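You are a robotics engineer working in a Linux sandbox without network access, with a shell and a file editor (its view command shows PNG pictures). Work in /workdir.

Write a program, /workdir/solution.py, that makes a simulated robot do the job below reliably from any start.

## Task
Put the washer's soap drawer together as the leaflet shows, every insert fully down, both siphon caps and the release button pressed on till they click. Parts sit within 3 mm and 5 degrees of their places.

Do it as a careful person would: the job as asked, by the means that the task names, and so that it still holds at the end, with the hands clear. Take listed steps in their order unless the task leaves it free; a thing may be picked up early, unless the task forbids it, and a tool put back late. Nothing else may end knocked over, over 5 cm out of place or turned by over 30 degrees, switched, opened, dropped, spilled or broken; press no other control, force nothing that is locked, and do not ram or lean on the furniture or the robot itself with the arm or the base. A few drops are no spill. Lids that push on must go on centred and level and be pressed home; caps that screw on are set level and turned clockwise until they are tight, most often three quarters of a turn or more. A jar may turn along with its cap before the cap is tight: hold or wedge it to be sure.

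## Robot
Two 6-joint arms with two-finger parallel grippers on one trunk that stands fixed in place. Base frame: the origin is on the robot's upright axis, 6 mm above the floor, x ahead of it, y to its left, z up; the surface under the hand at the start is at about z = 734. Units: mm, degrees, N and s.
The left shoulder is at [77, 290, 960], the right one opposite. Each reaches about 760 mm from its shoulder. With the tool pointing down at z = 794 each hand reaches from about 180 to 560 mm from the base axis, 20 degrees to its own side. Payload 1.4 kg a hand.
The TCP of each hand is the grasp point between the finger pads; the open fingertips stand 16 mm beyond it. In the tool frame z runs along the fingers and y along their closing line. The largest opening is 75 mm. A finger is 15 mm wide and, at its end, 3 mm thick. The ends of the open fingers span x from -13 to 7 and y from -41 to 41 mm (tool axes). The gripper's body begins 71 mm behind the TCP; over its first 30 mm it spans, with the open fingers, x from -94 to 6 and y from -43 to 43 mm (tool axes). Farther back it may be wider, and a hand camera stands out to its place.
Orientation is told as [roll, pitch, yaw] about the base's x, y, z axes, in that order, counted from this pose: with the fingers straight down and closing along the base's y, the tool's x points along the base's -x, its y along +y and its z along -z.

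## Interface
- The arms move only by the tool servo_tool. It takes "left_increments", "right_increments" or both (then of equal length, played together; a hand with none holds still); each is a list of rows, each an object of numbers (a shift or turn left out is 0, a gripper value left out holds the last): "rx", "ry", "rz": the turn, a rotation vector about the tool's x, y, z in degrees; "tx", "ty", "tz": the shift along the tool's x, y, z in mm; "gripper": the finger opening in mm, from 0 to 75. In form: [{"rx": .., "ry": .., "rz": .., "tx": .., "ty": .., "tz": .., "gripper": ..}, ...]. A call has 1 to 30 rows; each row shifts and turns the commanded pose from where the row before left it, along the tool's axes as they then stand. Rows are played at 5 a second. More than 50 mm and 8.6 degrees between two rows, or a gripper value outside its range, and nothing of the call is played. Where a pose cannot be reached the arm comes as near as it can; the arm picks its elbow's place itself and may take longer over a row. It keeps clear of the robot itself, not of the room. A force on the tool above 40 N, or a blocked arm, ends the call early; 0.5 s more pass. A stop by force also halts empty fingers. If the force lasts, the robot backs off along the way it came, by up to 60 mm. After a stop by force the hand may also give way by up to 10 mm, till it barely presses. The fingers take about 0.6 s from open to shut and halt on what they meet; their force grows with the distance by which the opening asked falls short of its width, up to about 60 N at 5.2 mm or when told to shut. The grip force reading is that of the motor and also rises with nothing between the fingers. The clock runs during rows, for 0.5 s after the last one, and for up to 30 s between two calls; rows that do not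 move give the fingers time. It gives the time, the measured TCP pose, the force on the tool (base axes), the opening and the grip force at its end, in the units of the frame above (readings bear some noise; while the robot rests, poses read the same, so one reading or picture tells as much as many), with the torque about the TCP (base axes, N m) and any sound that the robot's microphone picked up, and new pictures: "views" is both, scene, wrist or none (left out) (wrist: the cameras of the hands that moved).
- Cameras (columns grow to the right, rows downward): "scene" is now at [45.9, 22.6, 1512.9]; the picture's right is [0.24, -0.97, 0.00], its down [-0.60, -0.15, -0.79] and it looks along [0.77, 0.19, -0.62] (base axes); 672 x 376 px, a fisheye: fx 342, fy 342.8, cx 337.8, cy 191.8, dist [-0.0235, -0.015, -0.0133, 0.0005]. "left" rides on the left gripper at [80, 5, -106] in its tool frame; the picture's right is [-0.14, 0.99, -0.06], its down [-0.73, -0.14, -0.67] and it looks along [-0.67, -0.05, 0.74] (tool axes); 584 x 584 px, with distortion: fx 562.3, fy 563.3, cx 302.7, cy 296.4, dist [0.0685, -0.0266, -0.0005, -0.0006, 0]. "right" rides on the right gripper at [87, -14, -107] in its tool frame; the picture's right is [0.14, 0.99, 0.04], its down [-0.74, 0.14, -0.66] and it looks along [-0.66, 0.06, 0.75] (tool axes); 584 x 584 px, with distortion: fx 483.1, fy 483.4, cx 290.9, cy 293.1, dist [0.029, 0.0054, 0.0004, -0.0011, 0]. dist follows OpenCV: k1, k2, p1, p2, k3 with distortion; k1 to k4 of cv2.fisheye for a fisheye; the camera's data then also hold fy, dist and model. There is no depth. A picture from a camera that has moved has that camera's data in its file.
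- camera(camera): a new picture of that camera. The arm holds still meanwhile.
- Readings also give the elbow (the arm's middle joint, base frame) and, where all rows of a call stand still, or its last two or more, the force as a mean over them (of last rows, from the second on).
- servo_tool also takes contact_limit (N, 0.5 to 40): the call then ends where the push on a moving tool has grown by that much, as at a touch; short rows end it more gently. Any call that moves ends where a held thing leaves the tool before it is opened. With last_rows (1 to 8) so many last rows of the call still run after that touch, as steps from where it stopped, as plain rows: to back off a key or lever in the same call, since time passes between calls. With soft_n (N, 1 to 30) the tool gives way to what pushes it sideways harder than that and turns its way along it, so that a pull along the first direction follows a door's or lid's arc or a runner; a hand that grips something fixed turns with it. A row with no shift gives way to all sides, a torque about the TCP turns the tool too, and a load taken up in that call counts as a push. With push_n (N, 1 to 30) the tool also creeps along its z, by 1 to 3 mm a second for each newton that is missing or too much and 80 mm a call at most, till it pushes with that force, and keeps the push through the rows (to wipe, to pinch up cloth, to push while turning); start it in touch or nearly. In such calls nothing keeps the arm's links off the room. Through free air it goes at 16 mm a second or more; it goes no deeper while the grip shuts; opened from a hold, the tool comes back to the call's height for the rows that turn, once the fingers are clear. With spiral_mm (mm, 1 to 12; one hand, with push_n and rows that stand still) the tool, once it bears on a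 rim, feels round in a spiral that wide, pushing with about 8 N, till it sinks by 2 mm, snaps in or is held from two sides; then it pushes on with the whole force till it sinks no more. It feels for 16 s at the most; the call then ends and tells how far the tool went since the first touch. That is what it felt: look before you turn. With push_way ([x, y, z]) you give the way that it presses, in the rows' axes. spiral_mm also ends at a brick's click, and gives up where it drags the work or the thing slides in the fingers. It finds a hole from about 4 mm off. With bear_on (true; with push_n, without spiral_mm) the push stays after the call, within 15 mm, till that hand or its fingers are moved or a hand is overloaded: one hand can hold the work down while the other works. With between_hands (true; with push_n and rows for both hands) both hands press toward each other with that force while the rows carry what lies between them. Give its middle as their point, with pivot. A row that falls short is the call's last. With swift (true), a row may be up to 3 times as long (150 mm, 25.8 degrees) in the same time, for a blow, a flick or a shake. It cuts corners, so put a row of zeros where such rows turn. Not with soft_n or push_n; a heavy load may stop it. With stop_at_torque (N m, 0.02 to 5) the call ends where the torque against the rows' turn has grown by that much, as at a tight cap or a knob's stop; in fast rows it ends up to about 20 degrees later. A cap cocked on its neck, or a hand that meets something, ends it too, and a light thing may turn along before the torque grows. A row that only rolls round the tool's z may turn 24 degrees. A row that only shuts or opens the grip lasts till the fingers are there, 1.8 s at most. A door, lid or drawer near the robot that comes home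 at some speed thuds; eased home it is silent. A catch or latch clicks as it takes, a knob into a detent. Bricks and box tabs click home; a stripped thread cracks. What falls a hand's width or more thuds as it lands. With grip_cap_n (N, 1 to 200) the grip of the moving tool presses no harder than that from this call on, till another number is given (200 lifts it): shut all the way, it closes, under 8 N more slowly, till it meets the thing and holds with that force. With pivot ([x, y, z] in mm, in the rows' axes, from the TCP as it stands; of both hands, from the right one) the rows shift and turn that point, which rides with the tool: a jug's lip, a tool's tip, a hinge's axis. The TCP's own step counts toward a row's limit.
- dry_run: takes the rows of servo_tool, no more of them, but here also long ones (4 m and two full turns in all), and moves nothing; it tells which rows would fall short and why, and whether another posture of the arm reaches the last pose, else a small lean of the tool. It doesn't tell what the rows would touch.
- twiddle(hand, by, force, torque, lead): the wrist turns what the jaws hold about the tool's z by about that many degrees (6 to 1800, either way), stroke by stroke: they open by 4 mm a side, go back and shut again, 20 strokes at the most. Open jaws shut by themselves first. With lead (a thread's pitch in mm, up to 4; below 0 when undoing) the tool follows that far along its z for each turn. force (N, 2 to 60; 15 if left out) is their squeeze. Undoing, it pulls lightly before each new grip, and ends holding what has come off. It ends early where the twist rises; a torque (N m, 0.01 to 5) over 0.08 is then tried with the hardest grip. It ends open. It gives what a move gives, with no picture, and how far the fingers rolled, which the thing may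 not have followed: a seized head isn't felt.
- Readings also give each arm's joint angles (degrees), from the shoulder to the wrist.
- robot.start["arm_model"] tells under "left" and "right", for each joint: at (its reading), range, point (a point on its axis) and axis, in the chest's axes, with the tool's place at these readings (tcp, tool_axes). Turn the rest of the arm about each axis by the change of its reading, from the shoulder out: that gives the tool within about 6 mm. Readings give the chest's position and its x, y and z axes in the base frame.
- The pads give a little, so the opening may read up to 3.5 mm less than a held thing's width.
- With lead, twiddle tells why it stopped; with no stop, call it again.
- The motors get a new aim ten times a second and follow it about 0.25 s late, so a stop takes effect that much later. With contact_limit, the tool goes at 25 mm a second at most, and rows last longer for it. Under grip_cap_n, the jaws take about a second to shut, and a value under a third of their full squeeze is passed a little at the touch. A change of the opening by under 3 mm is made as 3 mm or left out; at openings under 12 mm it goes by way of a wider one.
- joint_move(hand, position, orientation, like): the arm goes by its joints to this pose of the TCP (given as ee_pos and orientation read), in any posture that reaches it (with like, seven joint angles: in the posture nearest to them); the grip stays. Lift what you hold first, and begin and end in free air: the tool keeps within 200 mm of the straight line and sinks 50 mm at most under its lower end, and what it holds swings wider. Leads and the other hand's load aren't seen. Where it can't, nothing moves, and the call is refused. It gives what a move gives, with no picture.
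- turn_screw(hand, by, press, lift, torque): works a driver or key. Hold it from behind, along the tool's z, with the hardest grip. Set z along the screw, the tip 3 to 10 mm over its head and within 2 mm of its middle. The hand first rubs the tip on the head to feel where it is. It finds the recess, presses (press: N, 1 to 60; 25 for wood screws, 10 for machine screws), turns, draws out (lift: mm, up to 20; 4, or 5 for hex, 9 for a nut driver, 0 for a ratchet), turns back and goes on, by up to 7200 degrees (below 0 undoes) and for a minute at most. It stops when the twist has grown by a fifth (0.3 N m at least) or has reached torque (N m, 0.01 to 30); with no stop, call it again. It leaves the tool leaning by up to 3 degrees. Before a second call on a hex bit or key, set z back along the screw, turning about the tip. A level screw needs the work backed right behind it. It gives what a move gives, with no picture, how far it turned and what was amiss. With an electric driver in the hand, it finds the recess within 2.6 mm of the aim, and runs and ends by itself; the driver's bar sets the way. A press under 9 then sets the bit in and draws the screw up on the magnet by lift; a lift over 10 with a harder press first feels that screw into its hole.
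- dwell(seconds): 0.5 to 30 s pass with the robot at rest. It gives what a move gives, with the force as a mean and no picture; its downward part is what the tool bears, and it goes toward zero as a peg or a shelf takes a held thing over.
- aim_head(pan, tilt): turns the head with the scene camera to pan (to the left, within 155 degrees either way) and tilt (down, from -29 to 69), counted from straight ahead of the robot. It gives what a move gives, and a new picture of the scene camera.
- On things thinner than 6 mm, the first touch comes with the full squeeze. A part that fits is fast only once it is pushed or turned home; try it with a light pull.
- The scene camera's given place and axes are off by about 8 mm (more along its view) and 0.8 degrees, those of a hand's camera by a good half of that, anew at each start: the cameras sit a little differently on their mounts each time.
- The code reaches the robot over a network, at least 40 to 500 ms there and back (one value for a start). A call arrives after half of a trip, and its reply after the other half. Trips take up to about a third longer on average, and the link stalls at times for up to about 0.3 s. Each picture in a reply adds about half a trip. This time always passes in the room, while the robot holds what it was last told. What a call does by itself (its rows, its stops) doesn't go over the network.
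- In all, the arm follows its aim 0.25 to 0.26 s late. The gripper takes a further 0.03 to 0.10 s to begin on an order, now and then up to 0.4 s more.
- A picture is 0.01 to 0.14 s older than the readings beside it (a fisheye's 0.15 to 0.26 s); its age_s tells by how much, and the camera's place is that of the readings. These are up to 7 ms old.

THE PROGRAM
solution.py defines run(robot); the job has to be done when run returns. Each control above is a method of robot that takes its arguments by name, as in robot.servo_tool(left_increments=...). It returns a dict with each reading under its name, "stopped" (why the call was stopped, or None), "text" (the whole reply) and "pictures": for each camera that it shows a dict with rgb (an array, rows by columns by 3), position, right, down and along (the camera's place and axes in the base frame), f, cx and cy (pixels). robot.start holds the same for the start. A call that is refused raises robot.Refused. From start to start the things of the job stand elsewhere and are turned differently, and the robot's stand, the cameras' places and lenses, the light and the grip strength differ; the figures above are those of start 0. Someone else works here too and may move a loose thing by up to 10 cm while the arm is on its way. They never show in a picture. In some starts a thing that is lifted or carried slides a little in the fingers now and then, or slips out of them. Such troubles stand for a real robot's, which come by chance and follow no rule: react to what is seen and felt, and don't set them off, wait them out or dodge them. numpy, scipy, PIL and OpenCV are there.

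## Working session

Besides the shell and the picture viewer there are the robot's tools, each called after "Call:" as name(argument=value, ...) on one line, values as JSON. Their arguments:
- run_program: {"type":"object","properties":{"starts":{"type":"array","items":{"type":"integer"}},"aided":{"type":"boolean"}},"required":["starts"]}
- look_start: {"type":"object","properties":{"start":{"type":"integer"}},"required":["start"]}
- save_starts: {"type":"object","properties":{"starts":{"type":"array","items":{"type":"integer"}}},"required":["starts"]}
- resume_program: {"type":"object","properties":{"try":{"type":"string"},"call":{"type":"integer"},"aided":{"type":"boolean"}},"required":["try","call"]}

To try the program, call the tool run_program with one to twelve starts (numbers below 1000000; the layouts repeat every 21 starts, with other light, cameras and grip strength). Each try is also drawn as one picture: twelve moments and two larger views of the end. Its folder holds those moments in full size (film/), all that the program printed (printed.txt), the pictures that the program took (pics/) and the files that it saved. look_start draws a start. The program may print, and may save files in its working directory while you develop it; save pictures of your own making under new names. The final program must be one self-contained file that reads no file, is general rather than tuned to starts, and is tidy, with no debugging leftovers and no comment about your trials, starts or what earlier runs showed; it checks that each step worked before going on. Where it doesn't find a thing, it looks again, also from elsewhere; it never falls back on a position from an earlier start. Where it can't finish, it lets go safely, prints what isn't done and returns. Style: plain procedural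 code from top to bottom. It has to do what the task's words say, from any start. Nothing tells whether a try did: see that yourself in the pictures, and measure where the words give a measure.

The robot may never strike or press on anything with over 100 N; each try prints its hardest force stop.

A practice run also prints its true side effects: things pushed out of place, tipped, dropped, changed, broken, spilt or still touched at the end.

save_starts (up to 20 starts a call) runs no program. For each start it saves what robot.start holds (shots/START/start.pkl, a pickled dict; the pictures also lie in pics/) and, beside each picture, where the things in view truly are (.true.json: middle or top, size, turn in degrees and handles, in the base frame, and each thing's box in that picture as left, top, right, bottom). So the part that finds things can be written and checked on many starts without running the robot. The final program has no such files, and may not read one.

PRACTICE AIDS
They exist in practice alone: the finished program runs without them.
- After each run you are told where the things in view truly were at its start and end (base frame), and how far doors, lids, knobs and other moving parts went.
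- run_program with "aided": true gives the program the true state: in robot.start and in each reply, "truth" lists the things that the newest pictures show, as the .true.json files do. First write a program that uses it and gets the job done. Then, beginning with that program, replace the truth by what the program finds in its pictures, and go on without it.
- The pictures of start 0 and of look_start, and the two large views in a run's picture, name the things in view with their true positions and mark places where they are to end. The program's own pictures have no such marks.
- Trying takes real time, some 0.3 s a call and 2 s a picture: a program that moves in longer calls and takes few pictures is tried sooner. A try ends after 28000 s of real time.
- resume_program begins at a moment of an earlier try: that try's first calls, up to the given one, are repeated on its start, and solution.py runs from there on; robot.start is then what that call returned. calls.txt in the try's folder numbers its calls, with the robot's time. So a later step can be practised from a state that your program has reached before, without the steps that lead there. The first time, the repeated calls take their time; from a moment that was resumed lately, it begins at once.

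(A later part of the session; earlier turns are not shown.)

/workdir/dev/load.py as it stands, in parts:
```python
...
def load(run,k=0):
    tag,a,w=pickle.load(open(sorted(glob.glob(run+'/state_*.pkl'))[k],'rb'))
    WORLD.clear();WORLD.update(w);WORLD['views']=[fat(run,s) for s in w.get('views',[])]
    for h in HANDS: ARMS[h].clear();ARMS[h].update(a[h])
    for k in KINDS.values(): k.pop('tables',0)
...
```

```bash
cd /workdir && cat src/b_vision.py && sed -n 1,200p src/c_things.py
```

```text
# ---------------------------------------------------------------------------
# Seeing: fitting the edges of a known shape to pictures
# ---------------------------------------------------------------------------
FAR = 9999.0


def inside(shape, points):
    """Which points, given in the shape's own frame, lie in its material."""
    p = points[..., None, :]
    boxes, rounds = shape["boxes"], shape["rounds"]
    in_box = ((p > boxes[:, ::2]) & (p < boxes[:, 1::2])).all(-1).any(-1)
    in_round = ((norm(p[..., :2] - rounds[:, :2], axis=-1) < rounds[:, 2])
                & (p[..., 2] > rounds[:, 3]) & (p[..., 2] < rounds[:, 4])).any(-1)
    return in_box | in_round


def make_shape(boxes=(), rounds=(), rings=(), spacing=2.0, bevel=0.0):
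    """A shape of boxes (x0, x1, y0, y1, z0, z1) and upright cylinders (x, y, radius, z0, z1),
    with points and directions along its edges. Rings (radius, z) are the mouths of bores.
    Rounded edges are seen further in by up to the bevel."""
    shape = {"boxes": np.array(boxes, float).reshape(-1, 6), "rounds": np.array(rounds, float).reshape(-1, 5)}
    points, tangents = [], []
    for box in shape["boxes"].reshape(-1, 3, 2):
        for along in range(3):
            a, b = (along + 1) % 3, (along + 2) % 3
            length = box[along, 1] - box[along, 0]
            count = max(2, int(length / spacing))
            for u in box[a]:
                for v in box[b]:
                    line = np.zeros((count, 3))
                    line[:, along] = box[along, 0] + (np.arange(count) + 1) * length / (count + 1)
                    line[:, a], line[:, b] = u, v
                    filled = sum(inside(shape, line + 0.05 * (i * np.eye(3)[a] + j * np.eye(3)[b])).astype(int)
                                 for i in (-1, 1) for j in (-1, 1))
                    points += list(line[filled % 2 == 1])
                    tangents += [np.eye(3)[along]] * int((filled % 2 == 1).sum())
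    circles = [(x, y, r, z) for x, y, r, *ends in rounds for z in ends] + [(0, 0, r, z) for r, z in rings]
    for x, y, r, z in circles:
        for a in np.linspace(0, 2 * np.pi, max(12, int(2 * np.pi * r / spacing)), endpoint=False):
            points.append((x + r * np.cos(a), y + r * np.sin(a), z))
            tangents.append((-np.sin(a), np.cos(a), 0))
    low, high = np.min(points, 0), np.max(points, 0)
    cloud = np.random.default_rng(0).uniform(low, high, (400, 3))
    ways = np.array(list(np.ndindex(3, 3, 3))) - 1.0
    inward = unit(inside(shape, np.array(points)[:, None] + 0.1 * ways) @ ways)
    return dict(shape, points=np.array(points), tangents=np.array(tangents), insets=bevel * inward,
                middle=(low + high) / 2, size=high - low, filling=cloud[inside(shape, cloud)][:60])


def blocked(shape, eye, points, grow=-0.08):
    """Which sight lines from the eye to the points pass through the shape (all in its own frame)."""
    rays = points - eye
    rays = np.where(np.abs(rays) < 1e-9, 1e-9, rays)[:, None]
    boxes, rounds = shape["boxes"], shape["rounds"]
    a, b = (boxes[:, ::2] - grow - eye) / rays, (boxes[:, 1::2] + grow - eye) / rays
    enter, leave = np.minimum(a, b).max(-1), np.maximum(a, b).min(-1)
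    hit = (np.maximum(enter, 0) < np.minimum(leave, 1)).any(-1)
    if len(rounds):
        offset = eye[:2] - rounds[:, :2]
        square = (rays[..., :2] ** 2).sum(-1)
        middle = -(rays[..., :2] * offset).sum(-1) / square
        half = np.sqrt(np.maximum(middle ** 2 - ((offset ** 2).sum(-1) - (rounds[:, 2] + grow) ** 2) / square, 0))
        a, b = (rounds[:, 3] - grow - eye[2]) / rays[..., 2], (rounds[:, 4] + grow - eye[2]) / rays[..., 2]
        enter = np.maximum(middle - half, np.minimum(a, b))
        leave = np.minimum(middle + half, np.maximum(a, b))
        hit |= (np.maximum(enter, 0) < np.minimum(leave, 1)).any(-1)
    return hit


def outline(shape, eye):
    """The edge points of a shape, and their directions, that an eye in the shape's frame sees."""
    points, tangents = [shape["points"]], [shape["tangents"]]
    for x, y, r, z0, z1 in shape["rounds"]:
        towards = np.arctan2(eye[1] - y, eye[0] - x)
        spread = np.arccos(min(1, r / max(np.hypot(eye[0] - x, eye[1] - y), 1e-6)))
        heights = np.linspace(z0, z1, int((z1 - z0) / 1.5) + 2)[1:-1]
        for a in (towards - spread, towards + spread):
            points.append(np.outer(heights, Z) + (x + r * np.cos(a), y + r * np.sin(a), 0))
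            tangents.append(np.tile(Z, (len(heights), 1)))
    points, tangents = np.vstack(points), np.vstack(tangents)
    seen = ~blocked(shape, eye, points)
    across = unit(np.cross(shape["points"] - eye, shape["tangents"]))
    square_on = np.abs((unit(shape["insets"]) * across).sum(1, keepdims=True))
    points[:len(across)] += shape["insets"] * np.minimum(np.abs(square_on - 0.7) / 0.3, 1)
    return points[seen], tangents[seen]


def smoothed(rgb):
    return cv2.GaussianBlur(rgb.astype(np.float32), (0, 0), 0.9)


def make_view(picture):
    """A picture with its lens, its pose and how far each pixel can see."""
    axes = np.array([picture["right"], picture["down"], picture["along"]], float).T
    return {"pose": pose(picture["position"], Rotation.from_matrix(axes).as_matrix()),
            "focal": np.array([picture["f"], picture.get("fy", picture["f"])]),
            "centre": np.array([picture["cx"], picture["cy"]]),
            "dist": np.array(picture.get("dist", np.zeros(5)), float),
            "fisheye": picture.get("model") == "fisheye",
            "raw": picture["rgb"],
            "rgb": (smoothed(picture["rgb"]) + 0.5).astype(np.uint8),
            "range": np.pad(np.full(np.subtract(picture["rgb"].shape[:2], 6), FAR, np.float32), 3)}


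def edged(view, weight=1.0):
    """A view with the contrast gradients that finding edges needs."""
    smooth = smoothed(view["raw"])
    gain = weight / (cv2.GaussianBlur(smooth.mean(-1), (0, 0), 6)[..., None] + 15)
    return dict(view, gx=cv2.Sobel(smooth, -1, 1, 0, scale=1 / 8) * gain, gy=cv2.Sobel(smooth, -1, 0, 1, scale=1 / 8) * gain,
                blur=None)


def project(view, points):
    local = (np.asarray(points, float) - view["pose"][:3, 3]) @ view["pose"][:3, :3]
    flat = local[..., :2] / np.maximum(local[..., 2:], 1.0)
    r2 = (flat ** 2).sum(-1, keepdims=True) + 1e-12
    k = view["dist"]
    if view["fisheye"]:
        t = np.arctan(np.sqrt(r2))
        flat = flat * t * (1 + t ** 2 * (k[0] + t ** 2 * (k[1] + t ** 2 * (k[2] + t ** 2 * k[3])))) / np.sqrt(r2)
    else:
        r2 = np.minimum(r2, 1.2)
        skew = 2 * np.clip(flat, -1, 1) @ k[[3, 2]]
        flat = flat * (1 + r2 * (k[0] + r2 * (k[1] + r2 * k[4])) + skew[..., None]) + r2 * k[[3, 2]]
    return flat * view["focal"] + view["centre"]


def sight_lines(view, pixels):
    flat = (np.array(pixels, float).reshape(-1, 1, 2) - view["centre"]) / view["focal"]
    undistort = cv2.fisheye.undistortPoints if view["fisheye"] else cv2.undistortPoints
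    flat = undistort(flat, np.eye(3), view["dist"]).reshape(-1, 2)
    return unit(np.c_[flat, np.ones(len(flat))] @ view["pose"][:3, :3].T)


def at_height(view, pixels, height):
    lines, eye = sight_lines(view, pixels), view["pose"][:3, 3]
    return eye + lines * (height - eye[2]) / np.minimum(lines[:, 2:], -1e-3)


def pick_pixels(image, pixels):
    """Nearest-pixel values; beyond the picture those of its border."""
    columns = np.clip(pixels[..., 0] + 0.5, 0, image.shape[1] - 1).astype(int)
    rows = np.clip(pixels[..., 1] + 0.5, 0, image.shape[0] - 1).astype(int)
    return image[rows, columns]


def in_sight(view, points, screens=()):
    """Which points show in the picture, clear of the arms and of the screens (shape, pose)."""
    seen = pick_pixels(view["range"], project(view, points)) > norm(points - view["pose"][:3, 3], axis=-1)
    for shape, place in screens:
        back = inv(place)
        seen &= ~blocked(shape, apply(back, view["pose"][:3, 3]), apply(back, points), 0.3)
    return seen


def edge_normals(view, points, tangents):
    """Pixels of edge points, the edges' normals there, and which edges are not seen end on."""
    pixels = project(view, points)
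    along = project(view, points + 0.5 * tangents) - pixels
    broad = np.abs((unit(points - view["pose"][:3, 3]) * tangents).sum(-1)) < 0.97
    return pixels, unit(along)[:, ::-1] * (1, -1), broad


def clearness(across, along):
    """How clearly the gradients across and along a line show it as an edge, from 0 to 1."""
    clear = np.maximum(across - 0.8 * along - 0.002, 0)
    return clear / (clear + 0.012)


def edge_strength(gx, gy, nx, ny):
    return clearness(np.sqrt(((gx * nx + gy * ny) ** 2).mean(-1)), np.sqrt(((gx * ny - gy * nx) ** 2).mean(-1)))


def match_edges(view, shape, place, reach, screens=()):
    """For each visible edge point, the best picture edge within reach (pixels) across it."""
    own, tangents = outline(shape, apply(inv(place), view["pose"][:3, 3]))
    points = apply(place, own)
    pixels, normals, broad = edge_normals(view, points, tangents @ place[:3, :3].T)
    keep = broad & in_sight(view, points, screens)
    own, pixels, normals = own[keep], pixels[keep], normals[keep]
    if not len(own):
        return own, pixels, normals, np.zeros(0), np.zeros(0)
    steps = np.arange(-np.ceil(2 * reach) - 2, np.ceil(2 * reach) + 3)
    grid = (pixels[:, None] + steps[:, None] * normals[:, None]).astype(np.float32)
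    aside = (1.5 * normals[:, None, ::-1] * (1, -1)).astype(np.float32)
    gx, gy = (sum(cv2.remap(view[g], grid + s * aside, None, cv2.INTER_LINEAR) for s in (-1, 0, 1)) / 3
              for g in ("gx", "gy"))
    profile = edge_strength(gx, gy, normals[:, None, :1], normals[:, None, 1:])
    before, here, after = profile[:, :-2], profile[:, 1:-1], profile[:, 2:]
    merit = here * ((here >= before) & (here > after)) * np.exp(-0.5 * (steps[1:-1] / reach) ** 2)
    best = np.arange(len(own)), merit.argmax(1)
    bend = np.minimum(before[best] - 2 * here[best] + after[best], -1e-6)
    offset = steps[1:-1][best[1]] + np.clip(0.5 * (before[best] - after[best]) / bend, -0.5, 0.5)
    return own, pixels + offset[:, None] * normals, normals, here[best] * (merit[best] > 0.02), offset


def nudged(place, step, pivot):
    """A pose shifted by step[:3] and turned by step[3:] about the pivot."""
    rotation = turn(step[3:])
    return pose(pivot + step[:3] - rotation @ pivot, rotation) @ place


def difference(place, other, pivot):
    """The step that nudges the other pose onto this one."""
    change = place @ inv(other)
    return np.r_[apply(change, pivot) - pivot, turn_vector(change)]


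def trust(spreads, axes=np.eye(3)):
    """Information matrix for spreads of shift and turn along the given axes."""
    both = np.kron(np.eye(2), axes)
    return both @ np.diag(1.0 / np.square(np.asarray(spreads, float))) @ both.T


def fit_edges(views, shape, place, belief, reaches=(5, 3, 2, 1.5, 1.5), screens=(), expected=None, pivot=None):
    """Move a shape till its edges lie on those of the pictures, held to the expected pose by the belief.
    Gives the pose, the share of its visible edges that the pictures confirm, their number,
    and the information that they give about the pose."""
    expected = place if expected is None else expected
    pivot = apply(expected, shape["points"].mean(0)) if pivot is None else pivot
    information = np.zeros((6, 6))
    for reach in reaches:
        matches = [match_edges(view, shape, place, reach, screens) for view in views]
        for _ in range(3):
            information, pull = np.zeros((6, 6)), -belief @ difference(place, expected, pivot)
            for view, (own, found, normals, strength, _) in zip(views, matches):
                points = apply(place, own)
                pixels = project(view, points)
                slope = np.stack([((project(view, points + 0.1 * e) - pixels) * normals).sum(1) * 10
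                                  for e in np.eye(3)], 1)
                slope = np.c_[slope, np.radians(np.cross(points - pivot, slope))]
                miss = ((found - pixels) * normals).sum(1)
                weight = 0.5 * strength / (1 + (miss / (0.7 * reach)) ** 2) ** 2
                information += slope.T @ (slope * weight[:, None])
                pull += slope.T @ (weight * miss)
            place = nudged(place, np.linalg.solve(information + belief, pull), pivot)
    checks = [match_edges(view, shape, place, 1.5, screens)[3:] for view in views]
    agreement = np.concatenate([strength * np.exp(-0.5 * (offset / 1.2) ** 2) for strength, offset in checks])
    return {"pose": place, "score": agreement.sum() / (len(agreement) + 5), "count": len(agreement),
            "information": information, "pivot": pivot}


def edge_maps(view, blur):
    """Edge strength for eight directions, smeared over about so many pixels, above the local average."""
    if view["blur"] != blur:
        gx, gy, free = view["gx"], view["gy"], view["range"] == FAR
        xx, xy, yy = (cv2.transform(product, np.full((1, 3), 1 / 3)) for product in (gx * gx, gx * gy, gy * gy))
        across = [np.sqrt(np.abs(c * c * xx + 2 * c * s * xy + s * s * yy))
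                  for c, s in (turn(Z * 22.5 * i)[:2, 0].tolist() for i in range(8))]
        spot, maps = cv2.getStructuringElement(cv2.MORPH_ELLIPSE, (2 * (blur // 2) + 1,) * 2), []
        for i in range(8):
            wide = cv2.GaussianBlur(cv2.dilate(clearness(across[i], across[i - 4]) * free, spot), (0, 0), 0.5 * blur)
            maps.append((120 * (wide - 0.5 * cv2.blur(wide, (41, 41))) * free).astype(np.int8))
        view.update(blur=blur, maps=np.stack(maps, -1))
    return view["maps"]


def score_shifts(view, shape, place, shifts, blur, most=150):
    """How well a shape's edges agree with a picture for each of many shifts of its pose."""
    own, tangents = outline(shape, apply(inv(place), view["pose"][:3, 3]))
    some = np.linspace(0, len(own) - 1, min(most, len(own))).astype(int)
    points = apply(place, own[some])
    _, normals, broad = edge_normals(view, points, tangents[some] @ place[:3, :3].T)
    bins = np.round(np.arctan2(normals[broad, 1], normals[broad, 0]) * 8 / np.pi).astype(int) % 8
    maps, sums = edge_maps(view, blur), []
    for batch in batches(shifts, 200):
        pixels = project(view, points[broad] + batch[:, None])
        pixels = np.clip(pixels + 0.5, 0, (maps.shape[1] - 1, maps.shape[0] - 1)).astype(int)
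        sums.append(maps[pixels[..., 1], pixels[..., 0], bins].sum(1))
    return np.concatenate(sums) / (120 * max(len(bins), 1))


def shift_grid(radius, step, first=X, second=Y):
    line = np.arange(-int(radius / step), int(radius / step) + 1) * step
    a, b = (g.ravel() for g in np.meshgrid(line, line))
    near = np.hypot(a, b) <= radius + 1e-6
    return np.outer(a[near], first) + np.outer(b[near], second)


# ---------------------------------------------------------------------------
# The drawer and its parts. The drawer's frame has its origin under the middle
# of the body, x towards the button's tab and y towards the lane with the tubes.
# A part's frame lies in the middle of its underside, with the drawer's axes
# when the part is in its place.
# ---------------------------------------------------------------------------
def mirrored(boxes):
    return list(boxes) + [(x0, x1, -y1, -y0, z0, z1) for x0, x1, y0, y1, z0, z1 in boxes]


def rib_pair(x, lane):
    return [(x - 1.5, x + 1.5, *sorted((lane * y, lane * (y + 4))), 3, 44) for y in (1.5, 53)]


LANE = 29.25
BOARD_THICKNESS = 12.0
DRAWER_BOXES = ([(-110, 110, -60, 60, 0, 3), (-110, -107, -60, 60, 3, 48), (107, 110, -60, 60, 3, 48),
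                 (-107, 107, -1.5, 1.5, 3, 48), (-114.1, -110, -20, 20, 0, 48), (-117.1, -114.1, -30, 30, 0, 48),
                 (110, 140, -12, 12, 30, 36), (11.6, 107, 1.5, 5.5, 38, 41.5), (11.6, 107, 53, 57, 38, 41.5)]
                + mirrored([(-107, 107, 57, 60, 3, 48)]) + rib_pair(-3.5, 1) + rib_pair(3.5, 1)
                + rib_pair(-28.5, -1) + rib_pair(-21.5, -1) + rib_pair(60.6, -1))
DRAWER_ROUNDS = [(-58, LANE, 9, 3, 7), (-58, LANE, 4.5, 7, 29), (65, LANE, 9, 3, 7), (65, LANE, 4.5, 7, 29),
                 (128, 0, 4, 36, 45)]
BLOCKS = mirrored([(-90, -50, 60.6, 70.6, 0, 12), (50, 90, 60.6, 70.6, 0, 12), (110.6, 120.6, 25, 50, 0, 12)])
RACKS = [(x, x + 8, y - 30, y + 30, 0, 14) for x in (-230, -218) for y in (-25, 80)]
BOARD_BOX = (-350, 350, -80, 160, -BOARD_THICKNESS, 0)

DRAWER = make_shape(DRAWER_BOXES + BLOCKS, DRAWER_ROUNDS, spacing=2.5)
STATION = make_shape(DRAWER_BOXES + BLOCKS + RACKS + [BOARD_BOX], DRAWER_ROUNDS, spacing=3.5)
FIXTURES = make_shape(BLOCKS + RACKS, spacing=20)
GROUND = make_shape([BOARD_BOX, (-900, 900, -600, 600, -300, -BOARD_THICKNESS)], spacing=300)
LEAFLET_LEAN = 25.0
LEAFLET = make_shape([(-210, 210, 0, 3, 0, 297)], spacing=8)

CAP = make_shape(rounds=[(0, 0, 8, 0, 28)], rings=[(4.75, 0)], spacing=1.2, bevel=0.25)
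BUTTON = make_shape(rounds=[(0, 0, 10, 0, 14)], rings=[(4.0, 0)], spacing=1.2, bevel=0.5)
DIVIDER, GATE = (make_shape([(-1.5, 1.5, -27.25, 27.25, 0, height), (-1.5, 1.5, -12, 12, height, 62)], spacing=1.5, bevel=0.18)
                 for height in (44, 38))
STRAINER = make_shape([(-21.8, 21.8, -27.25, 27.25, 0, 2), (-21.8, -18.8, -27.25, 27.25, 2, 36),
                       (18.8, 21.8, -27.25, 27.25, 2, 36), (-2, 2, -24.25, 24.25, 32, 36), (-2, 2, -12, 12, 36, 62)]
                      + mirrored([(-18.8, 18.8, 24.25, 27.25, 2, 36)]), bevel=0.45)
GRILLE = make_shape([(-16, 16, -6, 6, 5, 23)] + mirrored([(-50.5, 50.5, 19, 27.25, 0, 5)])
                    + [(x0, x1, -19, 19, 0, 5) for x0, x1 in
                       ((-50.5, -44), (-40, -36), (-32, -28), (-24, 24), (28, 32), (36, 40), (44, 50.5))])
PANEL = make_shape([(-14, 0, -75, 75, 0, 66), (0, 7, -35, 35, 48, 53), (-14.1, -14, -45.7, 45.7, 7.1, 29.9)]
                   + mirrored([(0, 7, 30.8, 35, 0, 48), (4, 7, 22, 30.8, 0, 48)]), bevel=0.75)

HALF_TURNS = [pose(rotation=turn(Z * a)) for a in (0, 180)]
FINE_TURNS = [pose(rotation=turn(Z * a)) for a in range(0, 360, 5)]
ALL_TURNS = FINE_TURNS[::3]
UPRIGHT, ON_SIDE, UPSIDE_DOWN = np.eye(3), turn(Y * 90), turn(Y * 180)
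BORE = shift_grid(3, 1), [6.5 * way[:3, 0] for way in ALL_TURNS], Z, 0.75
PULL_FIELD = ([(-14, y, z) for y in (-40, -10, 0, 10, 40) for z in (14, 19, 24)],
              [(-14, y, 35) for y in (-10, 0, 10)] + [(-14, y, z) for y in (-52, 52) for z in (14, 24)], X, 0.86)
MAKESHIFT = 12

# alike: turns that leave the part the same. rests: how it can lie on the table.
# grips: (point, closing direction, width, reluctance) of the ways to take it. keep off: what a finger could catch on.
# mark: what tells its two sides apart: dark points, light points, the way into them, their ratio, the turn-over.
KINDS = {
    "cap": {"shape": CAP, "colour": "blue", "alike": ALL_TURNS, "rests": [ON_SIDE, UPRIGHT, UPSIDE_DOWN],
            "grips": [((0, 0, 19), Y, 16, 0), ((0, 0, 11), Y, 16, 0.6), ((0, 0, 14), Z, 28, 1.5)],
            "mark": (*BORE, pose(28 * Z, UPSIDE_DOWN))},
    "button": {"shape": BUTTON, "colour": "warm", "alike": ALL_TURNS, "rests": [UPRIGHT, ON_SIDE, UPSIDE_DOWN],
               "grips": [((0, 0, 8.5), Y, 20, 0), ((0, 0, 5.5), Y, 20, 0.3), ((0, 0, 7), Z, 14, 1.5)],
               "mark": (*BORE, pose(14 * Z, UPSIDE_DOWN))},
    "divider": {"shape": DIVIDER, "colour": "grey", "alike": HALF_TURNS, "rests": [UPRIGHT, ON_SIDE],
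                "grips": [((0, 0, 52), X, 3, 0), ((0, 0, 20), Y, 54.5, MAKESHIFT)]},
    "grille": {"shape": GRILLE, "colour": "blue", "alike": HALF_TURNS, "rests": [UPRIGHT, UPSIDE_DOWN],
               "grips": [((0, 0, 16), Y, 12, 0), ((0, 0, 16), X, 32, 1), ((0, 0, 2.5), Y, 54.5, MAKESHIFT)]},
    "strainer": {"shape": STRAINER, "colour": "warm", "alike": HALF_TURNS, "rests": [UPRIGHT, ON_SIDE, turn(X * 90)],
                 "grips": [((0, 0, 51), X, 4, 0), ((0, 0, 16), X, 43.6, MAKESHIFT), ((0, 0, 16), Y, 54.5, MAKESHIFT)]},
    "panel": {"shape": PANEL, "colour": "grey", "alike": HALF_TURNS[:1], "rests": [UPRIGHT, ON_SIDE, turn(Y * -90)],
              "grips": ([((-7, y, 62.5), X, 14, abs(y) / 16) for y in (0, 25, -25, 50, -50)]
                        + [((-7, y, 64.8), X, 14, abs(y) / 16 + 0.2) for y in (0, 25, -25)]
                        + [((-7, y, 33), Z, 66, MAKESHIFT) for y in (40, -40)]),
              "keep off": [make_shape([(0, 7, -35, 35, 48, 54.3)])],
              "mark": (*PULL_FIELD, pose(-14 * X, turn(Z * 180)))},
}
KINDS["gate"] = dict(KINDS["divider"], shape=GATE, colour="green")

# The leaflet's steps in their order. seat: the part's place in the drawer. mouth: the height at which its underside
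# first meets the drawer. It is offered with a tilt over the landing spot, so that its lowest corner enters first,
# and is then pushed towards one guide after the other till it has sunk in so far.
STEPS = [dict(zip(("name", "kind", "seat", "mouth", "tilt", "landing", "guides", "sunk", "snaps"), row)) for row in (
    ("first siphon cap", "cap", (-58, LANE, 7.8), 30.5, (0, 0, 0), (0, 0), [(0, 0)], 4, True),
    ("second siphon cap", "cap", (65, LANE, 7.8), 30.5, (0, 0, 0), (0, 0), [(0, 0)], 4, True),
    ("divider", "divider", (0, LANE, 3.7), 48, (3, 0, 0), (0, 2), [(0, -1.5)], 6, False),
    ("grille", "grille", (56, LANE, 40.2), 48, (3, 1, 0), (-1, 2), [(1, -1.5)], 4.5, False),
    ("liquid gate", "gate", (-25, -LANE, 3.7), 48, (3, 0, 0), (0, 2), [(0, -1.5)], 6, False),
    ("strainer", "strainer", (84.5, -LANE, 3), 48, (3, 3, 0), (-1, 2), [(1.5, -1.5)], 6, False),
    ("release button", "button", (128, 0, 36.5), 45.5, (0, 0, 0), (0, 0), [(0, 0)], 3, True),
    ("front panel", "panel", (-117.5, 0, 0.8), 48, (5, 0, 0.4), (-2.8, -12), [(1.5, -12), (4, 3), (0, 2)], 7, False))]
```

```bash
cd /workdir && cat dev/col.py dev/colplot.py dev/load.py dev/ed.py; ls runs/030_start1024 | head -30; ls runs/030_start1024/pics | head -30
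```

```text
exec(open('/workdir/dev/load.py').read())
run=sys.argv[1];load(run,0);print(WORLD['casts']);ims=[]
PAL={'blue':(0,0,255),'warm':(255,128,0),'green':(0,255,0),'grey':(200,200,200),'ground':(60,40,20)}
for n in sys.argv[2:]:
    f=picfiles(run)[int(n)-1];p=json.load(open(f[:-3]+'json'));p['rgb']=cv2.imread(f)[:,:,::-1].copy()
    v=dict(make_view(p),camera=f.split('_')[-1][:-4]);has_colour(v,'warm')
    m=np.array([PAL[c[0]] for c in COLOURS],np.uint8)[v['colours']]
    ims+=[label(cv2.resize(bright(p['rgb']),(400,400))[::-1,::-1].copy(),n),cv2.resize(m,(400,400))[::-1,::-1].copy()]
montage(ims,4)
import pickle,numpy as np,cv2,sys
out=pickle.load(open('/tmp/col.pkl','rb'));print(len(out))
C={'board':(40,90,140),'rack':(0,0,0),'table':(120,120,0),'strainer':(0,220,220),'button':(0,0,255),'gate':(0,200,0),'cap':(255,0,0),'grille':(255,100,100),'divider':(128,128,128),'panel':(200,0,200)}
def xy(p,S): return (((p[...,:2]+(1.0,2.0))/(2.1,2.8))*(S[0],S[1])).astype(int)
im=np.full((900,700,3),255,np.uint8)
for a in np.arange(-1,1.1,.2): x=xy(np.array([a,0]),(700,900))[0];cv2.line(im,(x,0),(x,900),(230,)*3);cv2.putText(im,'%.1f'%a,(x,12),0,.4,(0,0,0))
for b in np.arange(-2,.8,.2): y=xy(np.array([0,b]),(700,900))[1];cv2.line(im,(0,y),(700,y),(230,)*3);cv2.putText(im,'%.1f'%b,(0,y),0,.4,(0,0,0))
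for s,D in out.items():
    for k,x in D.items():
        for cam in range(3):
            y=x[x[:,3]==cam]
            if len(y)>10: cv2.circle(im,tuple(xy(np.median(y,0),(700,900)).tolist()),3,C[k],1 if cam==0 else -1)
order=sorted(out,key=lambda s:np.median(out[s]['board'][:,1]));tiles=[]
for s in order[:6]+sorted(out,key=lambda s:-np.median(out[s]['board'][:,0]))[:3]:
    t=np.full((300,250,3),255,np.uint8);cv2.rectangle(t,(0,0),(249,299),(0,0,0));cv2.putText(t,str(s),(3,14),0,.5,(0,0,0))
    for k in C:
        p=xy(out[s][k],(250,300));p=p[(p>=0).all(1)&(p<(250,300)).all(1)];t[p[:,1],p[:,0]]=C[k]
    tiles.append(t)
cv2.imwrite('/tmp/m.png',np.hstack([im,np.vstack([np.hstack(tiles[i:i+3]) for i in (0,3,6)])]))
exec(open('/workdir/dev/v.py').read())
import zlib
def log(*a):
    if VERB: print(*[round(float(x),2) if isinstance(x,(float,np.floating)) else x for x in a])
def keep(*a): pass
VERB=1
np.set_printoptions(precision=1,suppress=True,linewidth=200)
def picfiles(run):
    return sorted([f for f in glob.glob(run+'/pics/*.png') if '/000_' not in f],key=lambda f:int(os.path.basename(f).split('_')[0]))
def fat(run,s):
    f=picfiles(run)[s['pic']-1];p=json.load(open(f[:-3]+'json'))
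    v=make_view(dict(position=[0,0,0],right=X,down=Y,along=Z,f=1,cx=0,cy=0,rgb=cv2.imread(f)[:,:,::-1].copy()))
    v.update({k:x for k,x in s.items() if k!='range'})
    v['range']=np.frombuffer(zlib.decompress(s['range'][1]),np.float32).reshape(s['range'][2]).copy();return v
def load(run,k=0):
    tag,a,w=pickle.load(open(sorted(glob.glob(run+'/state_*.pkl'))[k],'rb'))
    WORLD.clear();WORLD.update(w);WORLD['views']=[fat(run,s) for s in w.get('views',[])]
    for h in HANDS: ARMS[h].clear();ARMS[h].update(a[h])
    for k in KINDS.values(): k.pop('tables',0)
NAME={'cap':'blue siphon cap','button':'orange release button','divider':'grey divider','gate':'green liquid gate','grille':'blue grille','strainer':'yellow strainer','panel':'front panel'}
def truths(run):
    T={}
    for r in pickle.load(open(run+'/replies.pkl','rb')):
        for t in r[3].get('truth',[]) or []: T[(t['name'],tuple(np.round(np.array(t.get('centre',t.get('top')))/8)))]=t
    return list(T.values())
def true_parts(run):
    T=truths(run);d=[t for t in T if t['name']=='soap drawer'][0]
    D=pose(d['centre'],turn(Z*d['yaw']))@pose((-11.5,0,-24));M=WORLD['board']@inv(D);out=[]
    for k in NAME:
        for t in T:
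            if t['name']==NAME[k]: out.append((k,apply(M,t['centre']),t))
    return out
import re
def sub(f,a,b,n=1):
    p='/workdir/src/'+f;s=open(p).read()
    assert s.count(a)>=1,(f,a)
    assert n!=1 or s.count(a)==1,(f,a,s.count(a))
    open(p,'w').write(s.replace(a,b))
def func(f,name,text):
    p='/workdir/src/'+f;s=open(p).read()
    m=re.search(r'^def '+name+r'\(.*?(?=^\S|\Z)',s,re.S|re.M);assert m,name
    open(p,'w').write(s[:m.start()]+(text.strip('\n')+'\n\n\n' if text.strip() else '')+s[m.end():])
calls.txt
film
film.png
kept.pkl
log.txt
pics
printed.txt
replies.pkl
solution.py
state_0029.pkl
state_0048.pkl
state_0086.pkl
state_0112.pkl
state_0136.pkl
state_0180.pkl
state_0219.pkl
state_0260.pkl
state_0305.pkl
state_0343.pkl
state_0368.pkl
state_0371.pkl
state_0400.pkl
state_0424.pkl
state_0430.pkl
state_0462.pkl
state_0476.pkl
000_left.json
000_left.png
000_right.json
000_right.png
000_scene.json
000_scene.png
003_scene.json
003_scene.png
006_left.json
006_left.png
009_left.json
009_left.png
011_left.json
011_left.png
014_left.json
014_left.png
017_left.json
017_left.png
021_right.json
021_right.png
024_right.json
024_right.png
026_right.json
026_right.png
029_right.json
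029_right.png
031_right.json
031_right.png
034_right.json
034_right.png
```

```bash
cd /workdir && python dev/colplot.py && cat dev/v.py | head -40
```

```text
55
import sys,os,time;sys.path.insert(0,'/workdir/dev')
from lib import *
for f in sorted(glob.glob('/workdir/src/*.py')): exec(compile(open(f).read(),f,'exec'))
def draw(view,items,scale=1,crop=None,flip=True):
    im=bright(np.clip(view['rgb'],0,255));im=cv2.resize(im,None,fx=scale,fy=scale,interpolation=cv2.INTER_CUBIC)
    allp=[]
    for k,(shape,place) in enumerate(items):
        own,_=outline(shape,apply(inv(place),view['pose'][:3,3]));P=apply(place,own);px=project(view,P);ok=in_sight(view,P)
        px=(px+.5)*scale-.5;allp.append(px)
        for p in px[ok]: cv2.circle(im,tuple((p*16).round().astype(int)),14 if scale>1 else 8,[(255,0,0),(0,255,0),(255,255,0),(255,0,255),(0,255,255)][k%5],-1,cv2.LINE_AA,4)
    if crop:
        c=np.clip((allp[0].min(0)+allp[0].max(0))/2-crop/2,0,np.array(im.shape[1::-1])-crop).astype(int);im=im[c[1]:c[1]+crop,c[0]:c[0]+crop]
    return np.ascontiguousarray(im[::-1,::-1] if flip and not view['fisheye'] else im)
def rectify(view,T,o,u,v,w,h,s=5,grid=10):
    a,b=np.meshgrid(np.arange(w*s)/s,np.arange(h*s)/s)
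    uv=project(view,apply(T,np.array(o)+a[...,None]*u+b[...,None]*v)).astype(np.float32)
    im=cv2.remap(view['raw'] if 'raw' in view else view['rgb'],uv,None,cv2.INTER_CUBIC).astype(float)
    im=np.clip((im-np.percentile(im,1))*255/(np.percentile(im,99.7)-np.percentile(im,1)),0,255).astype(np.uint8)
    im[::grid*s,::s]=(255,0,0);im[::s,::grid*s]=(255,0,0)
    return im
```

View /tmp/m.png

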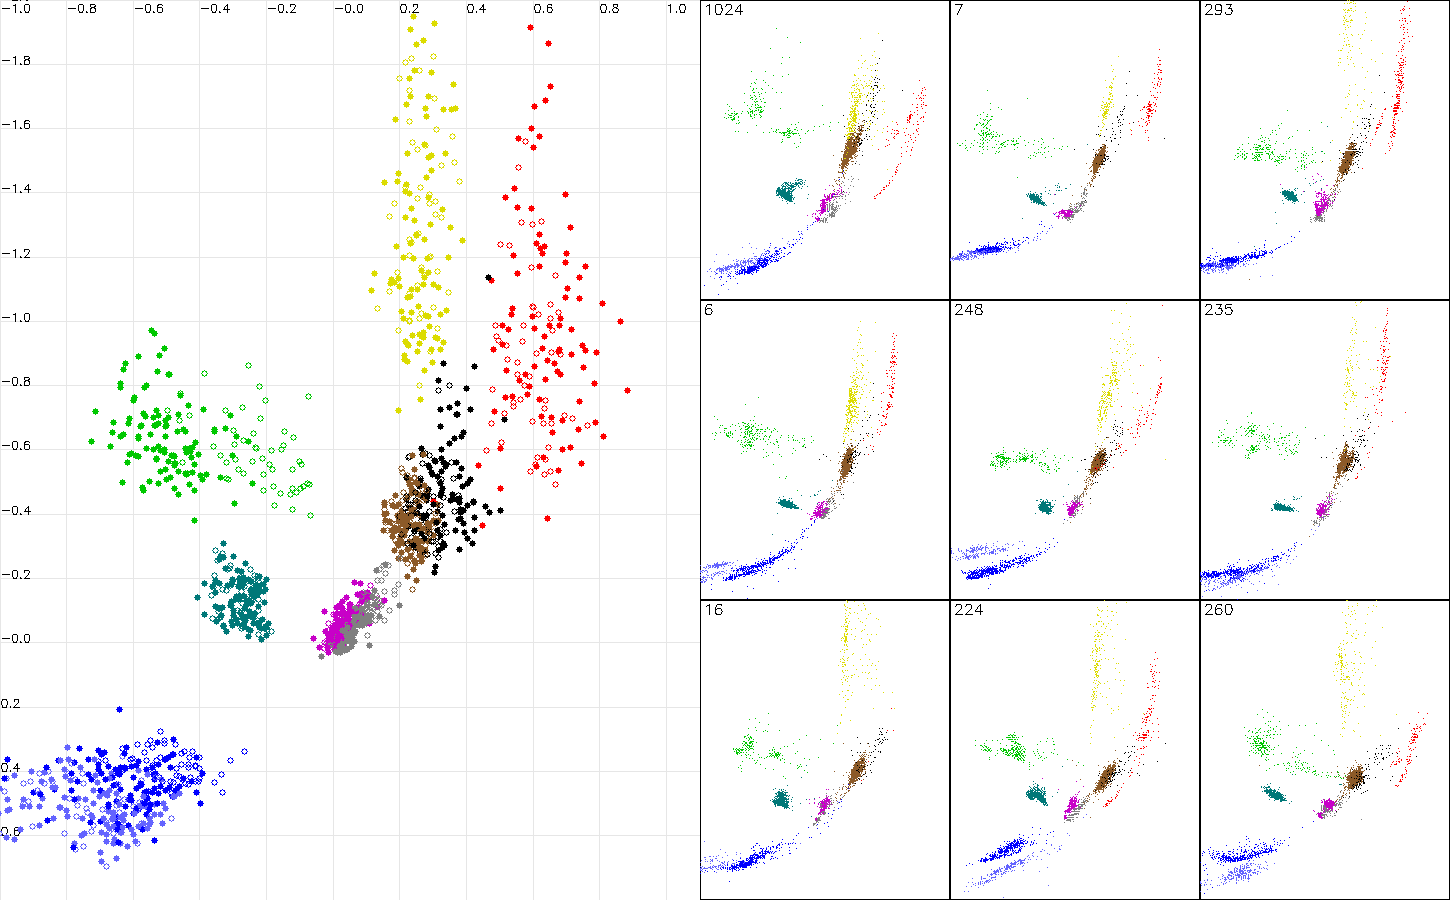

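```bash
cd /workdir && cat > dev/colplot2.py <<'E'
import pickle,numpy as np,cv2,sys
out=pickle.load(open('/tmp/col.pkl','rb'))
C={'strainer':(0,200,200),'button':(0,0,255),'rack':(0,0,0),'board':(40,120,190)}
def xy(p,S): return (((p[...,:2]+(0.4,2.0))/(1.3,2.6))*(S[0],S[1])).astype(int)
ims=[]
for mode in (0,1):
    im=np.full((900,650,3),255,np.uint8)
    for a in np.arange(-.4,.9,.1): x=xy(np.array([a,0]),(650,900))[0];cv2.line(im,(x,0),(x,900),(230,)*3);cv2.putText(im,'%.1f'%a,(x,12),0,.4,(0,0,0))
    for b in np.arange(-2,.6,.2): y=xy(np.array([0,b]),(650,900))[1];cv2.line(im,(0,y),(700,y),(230,)*3);cv2.putText(im,'%.1f'%b,(0,y),0,.4,(0,0,0))
    for k in C:
        for s,D in out.items():
            for cam in ((1,2),(0,))[mode]:
                b=D['board'];b=np.median(b[b[:,3]==cam],0)[:2];y=D[k][D[k][:,3]==cam][:,:2]-b
                if k=='board': y=y[::5]
                p=xy(y,(650,900));p=p[(p>=0).all(1)&(p<(650,900)).all(1)];im[p[:,1],p[:,0]]=C[k]
    ims.append(im)
cv2.imwrite('/tmp/m.png',np.hstack(ims))
E
python dev/colplot2.py; grep -n "colour\|warm\|casts" src/*.py | grep -v "^src/g_find\|^src/c_things"
```

```text
src/d_plan.py:22:WORLD = {"parts": [], "views": [], "sightings": [], "casts": {}, "sounds": []}
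```

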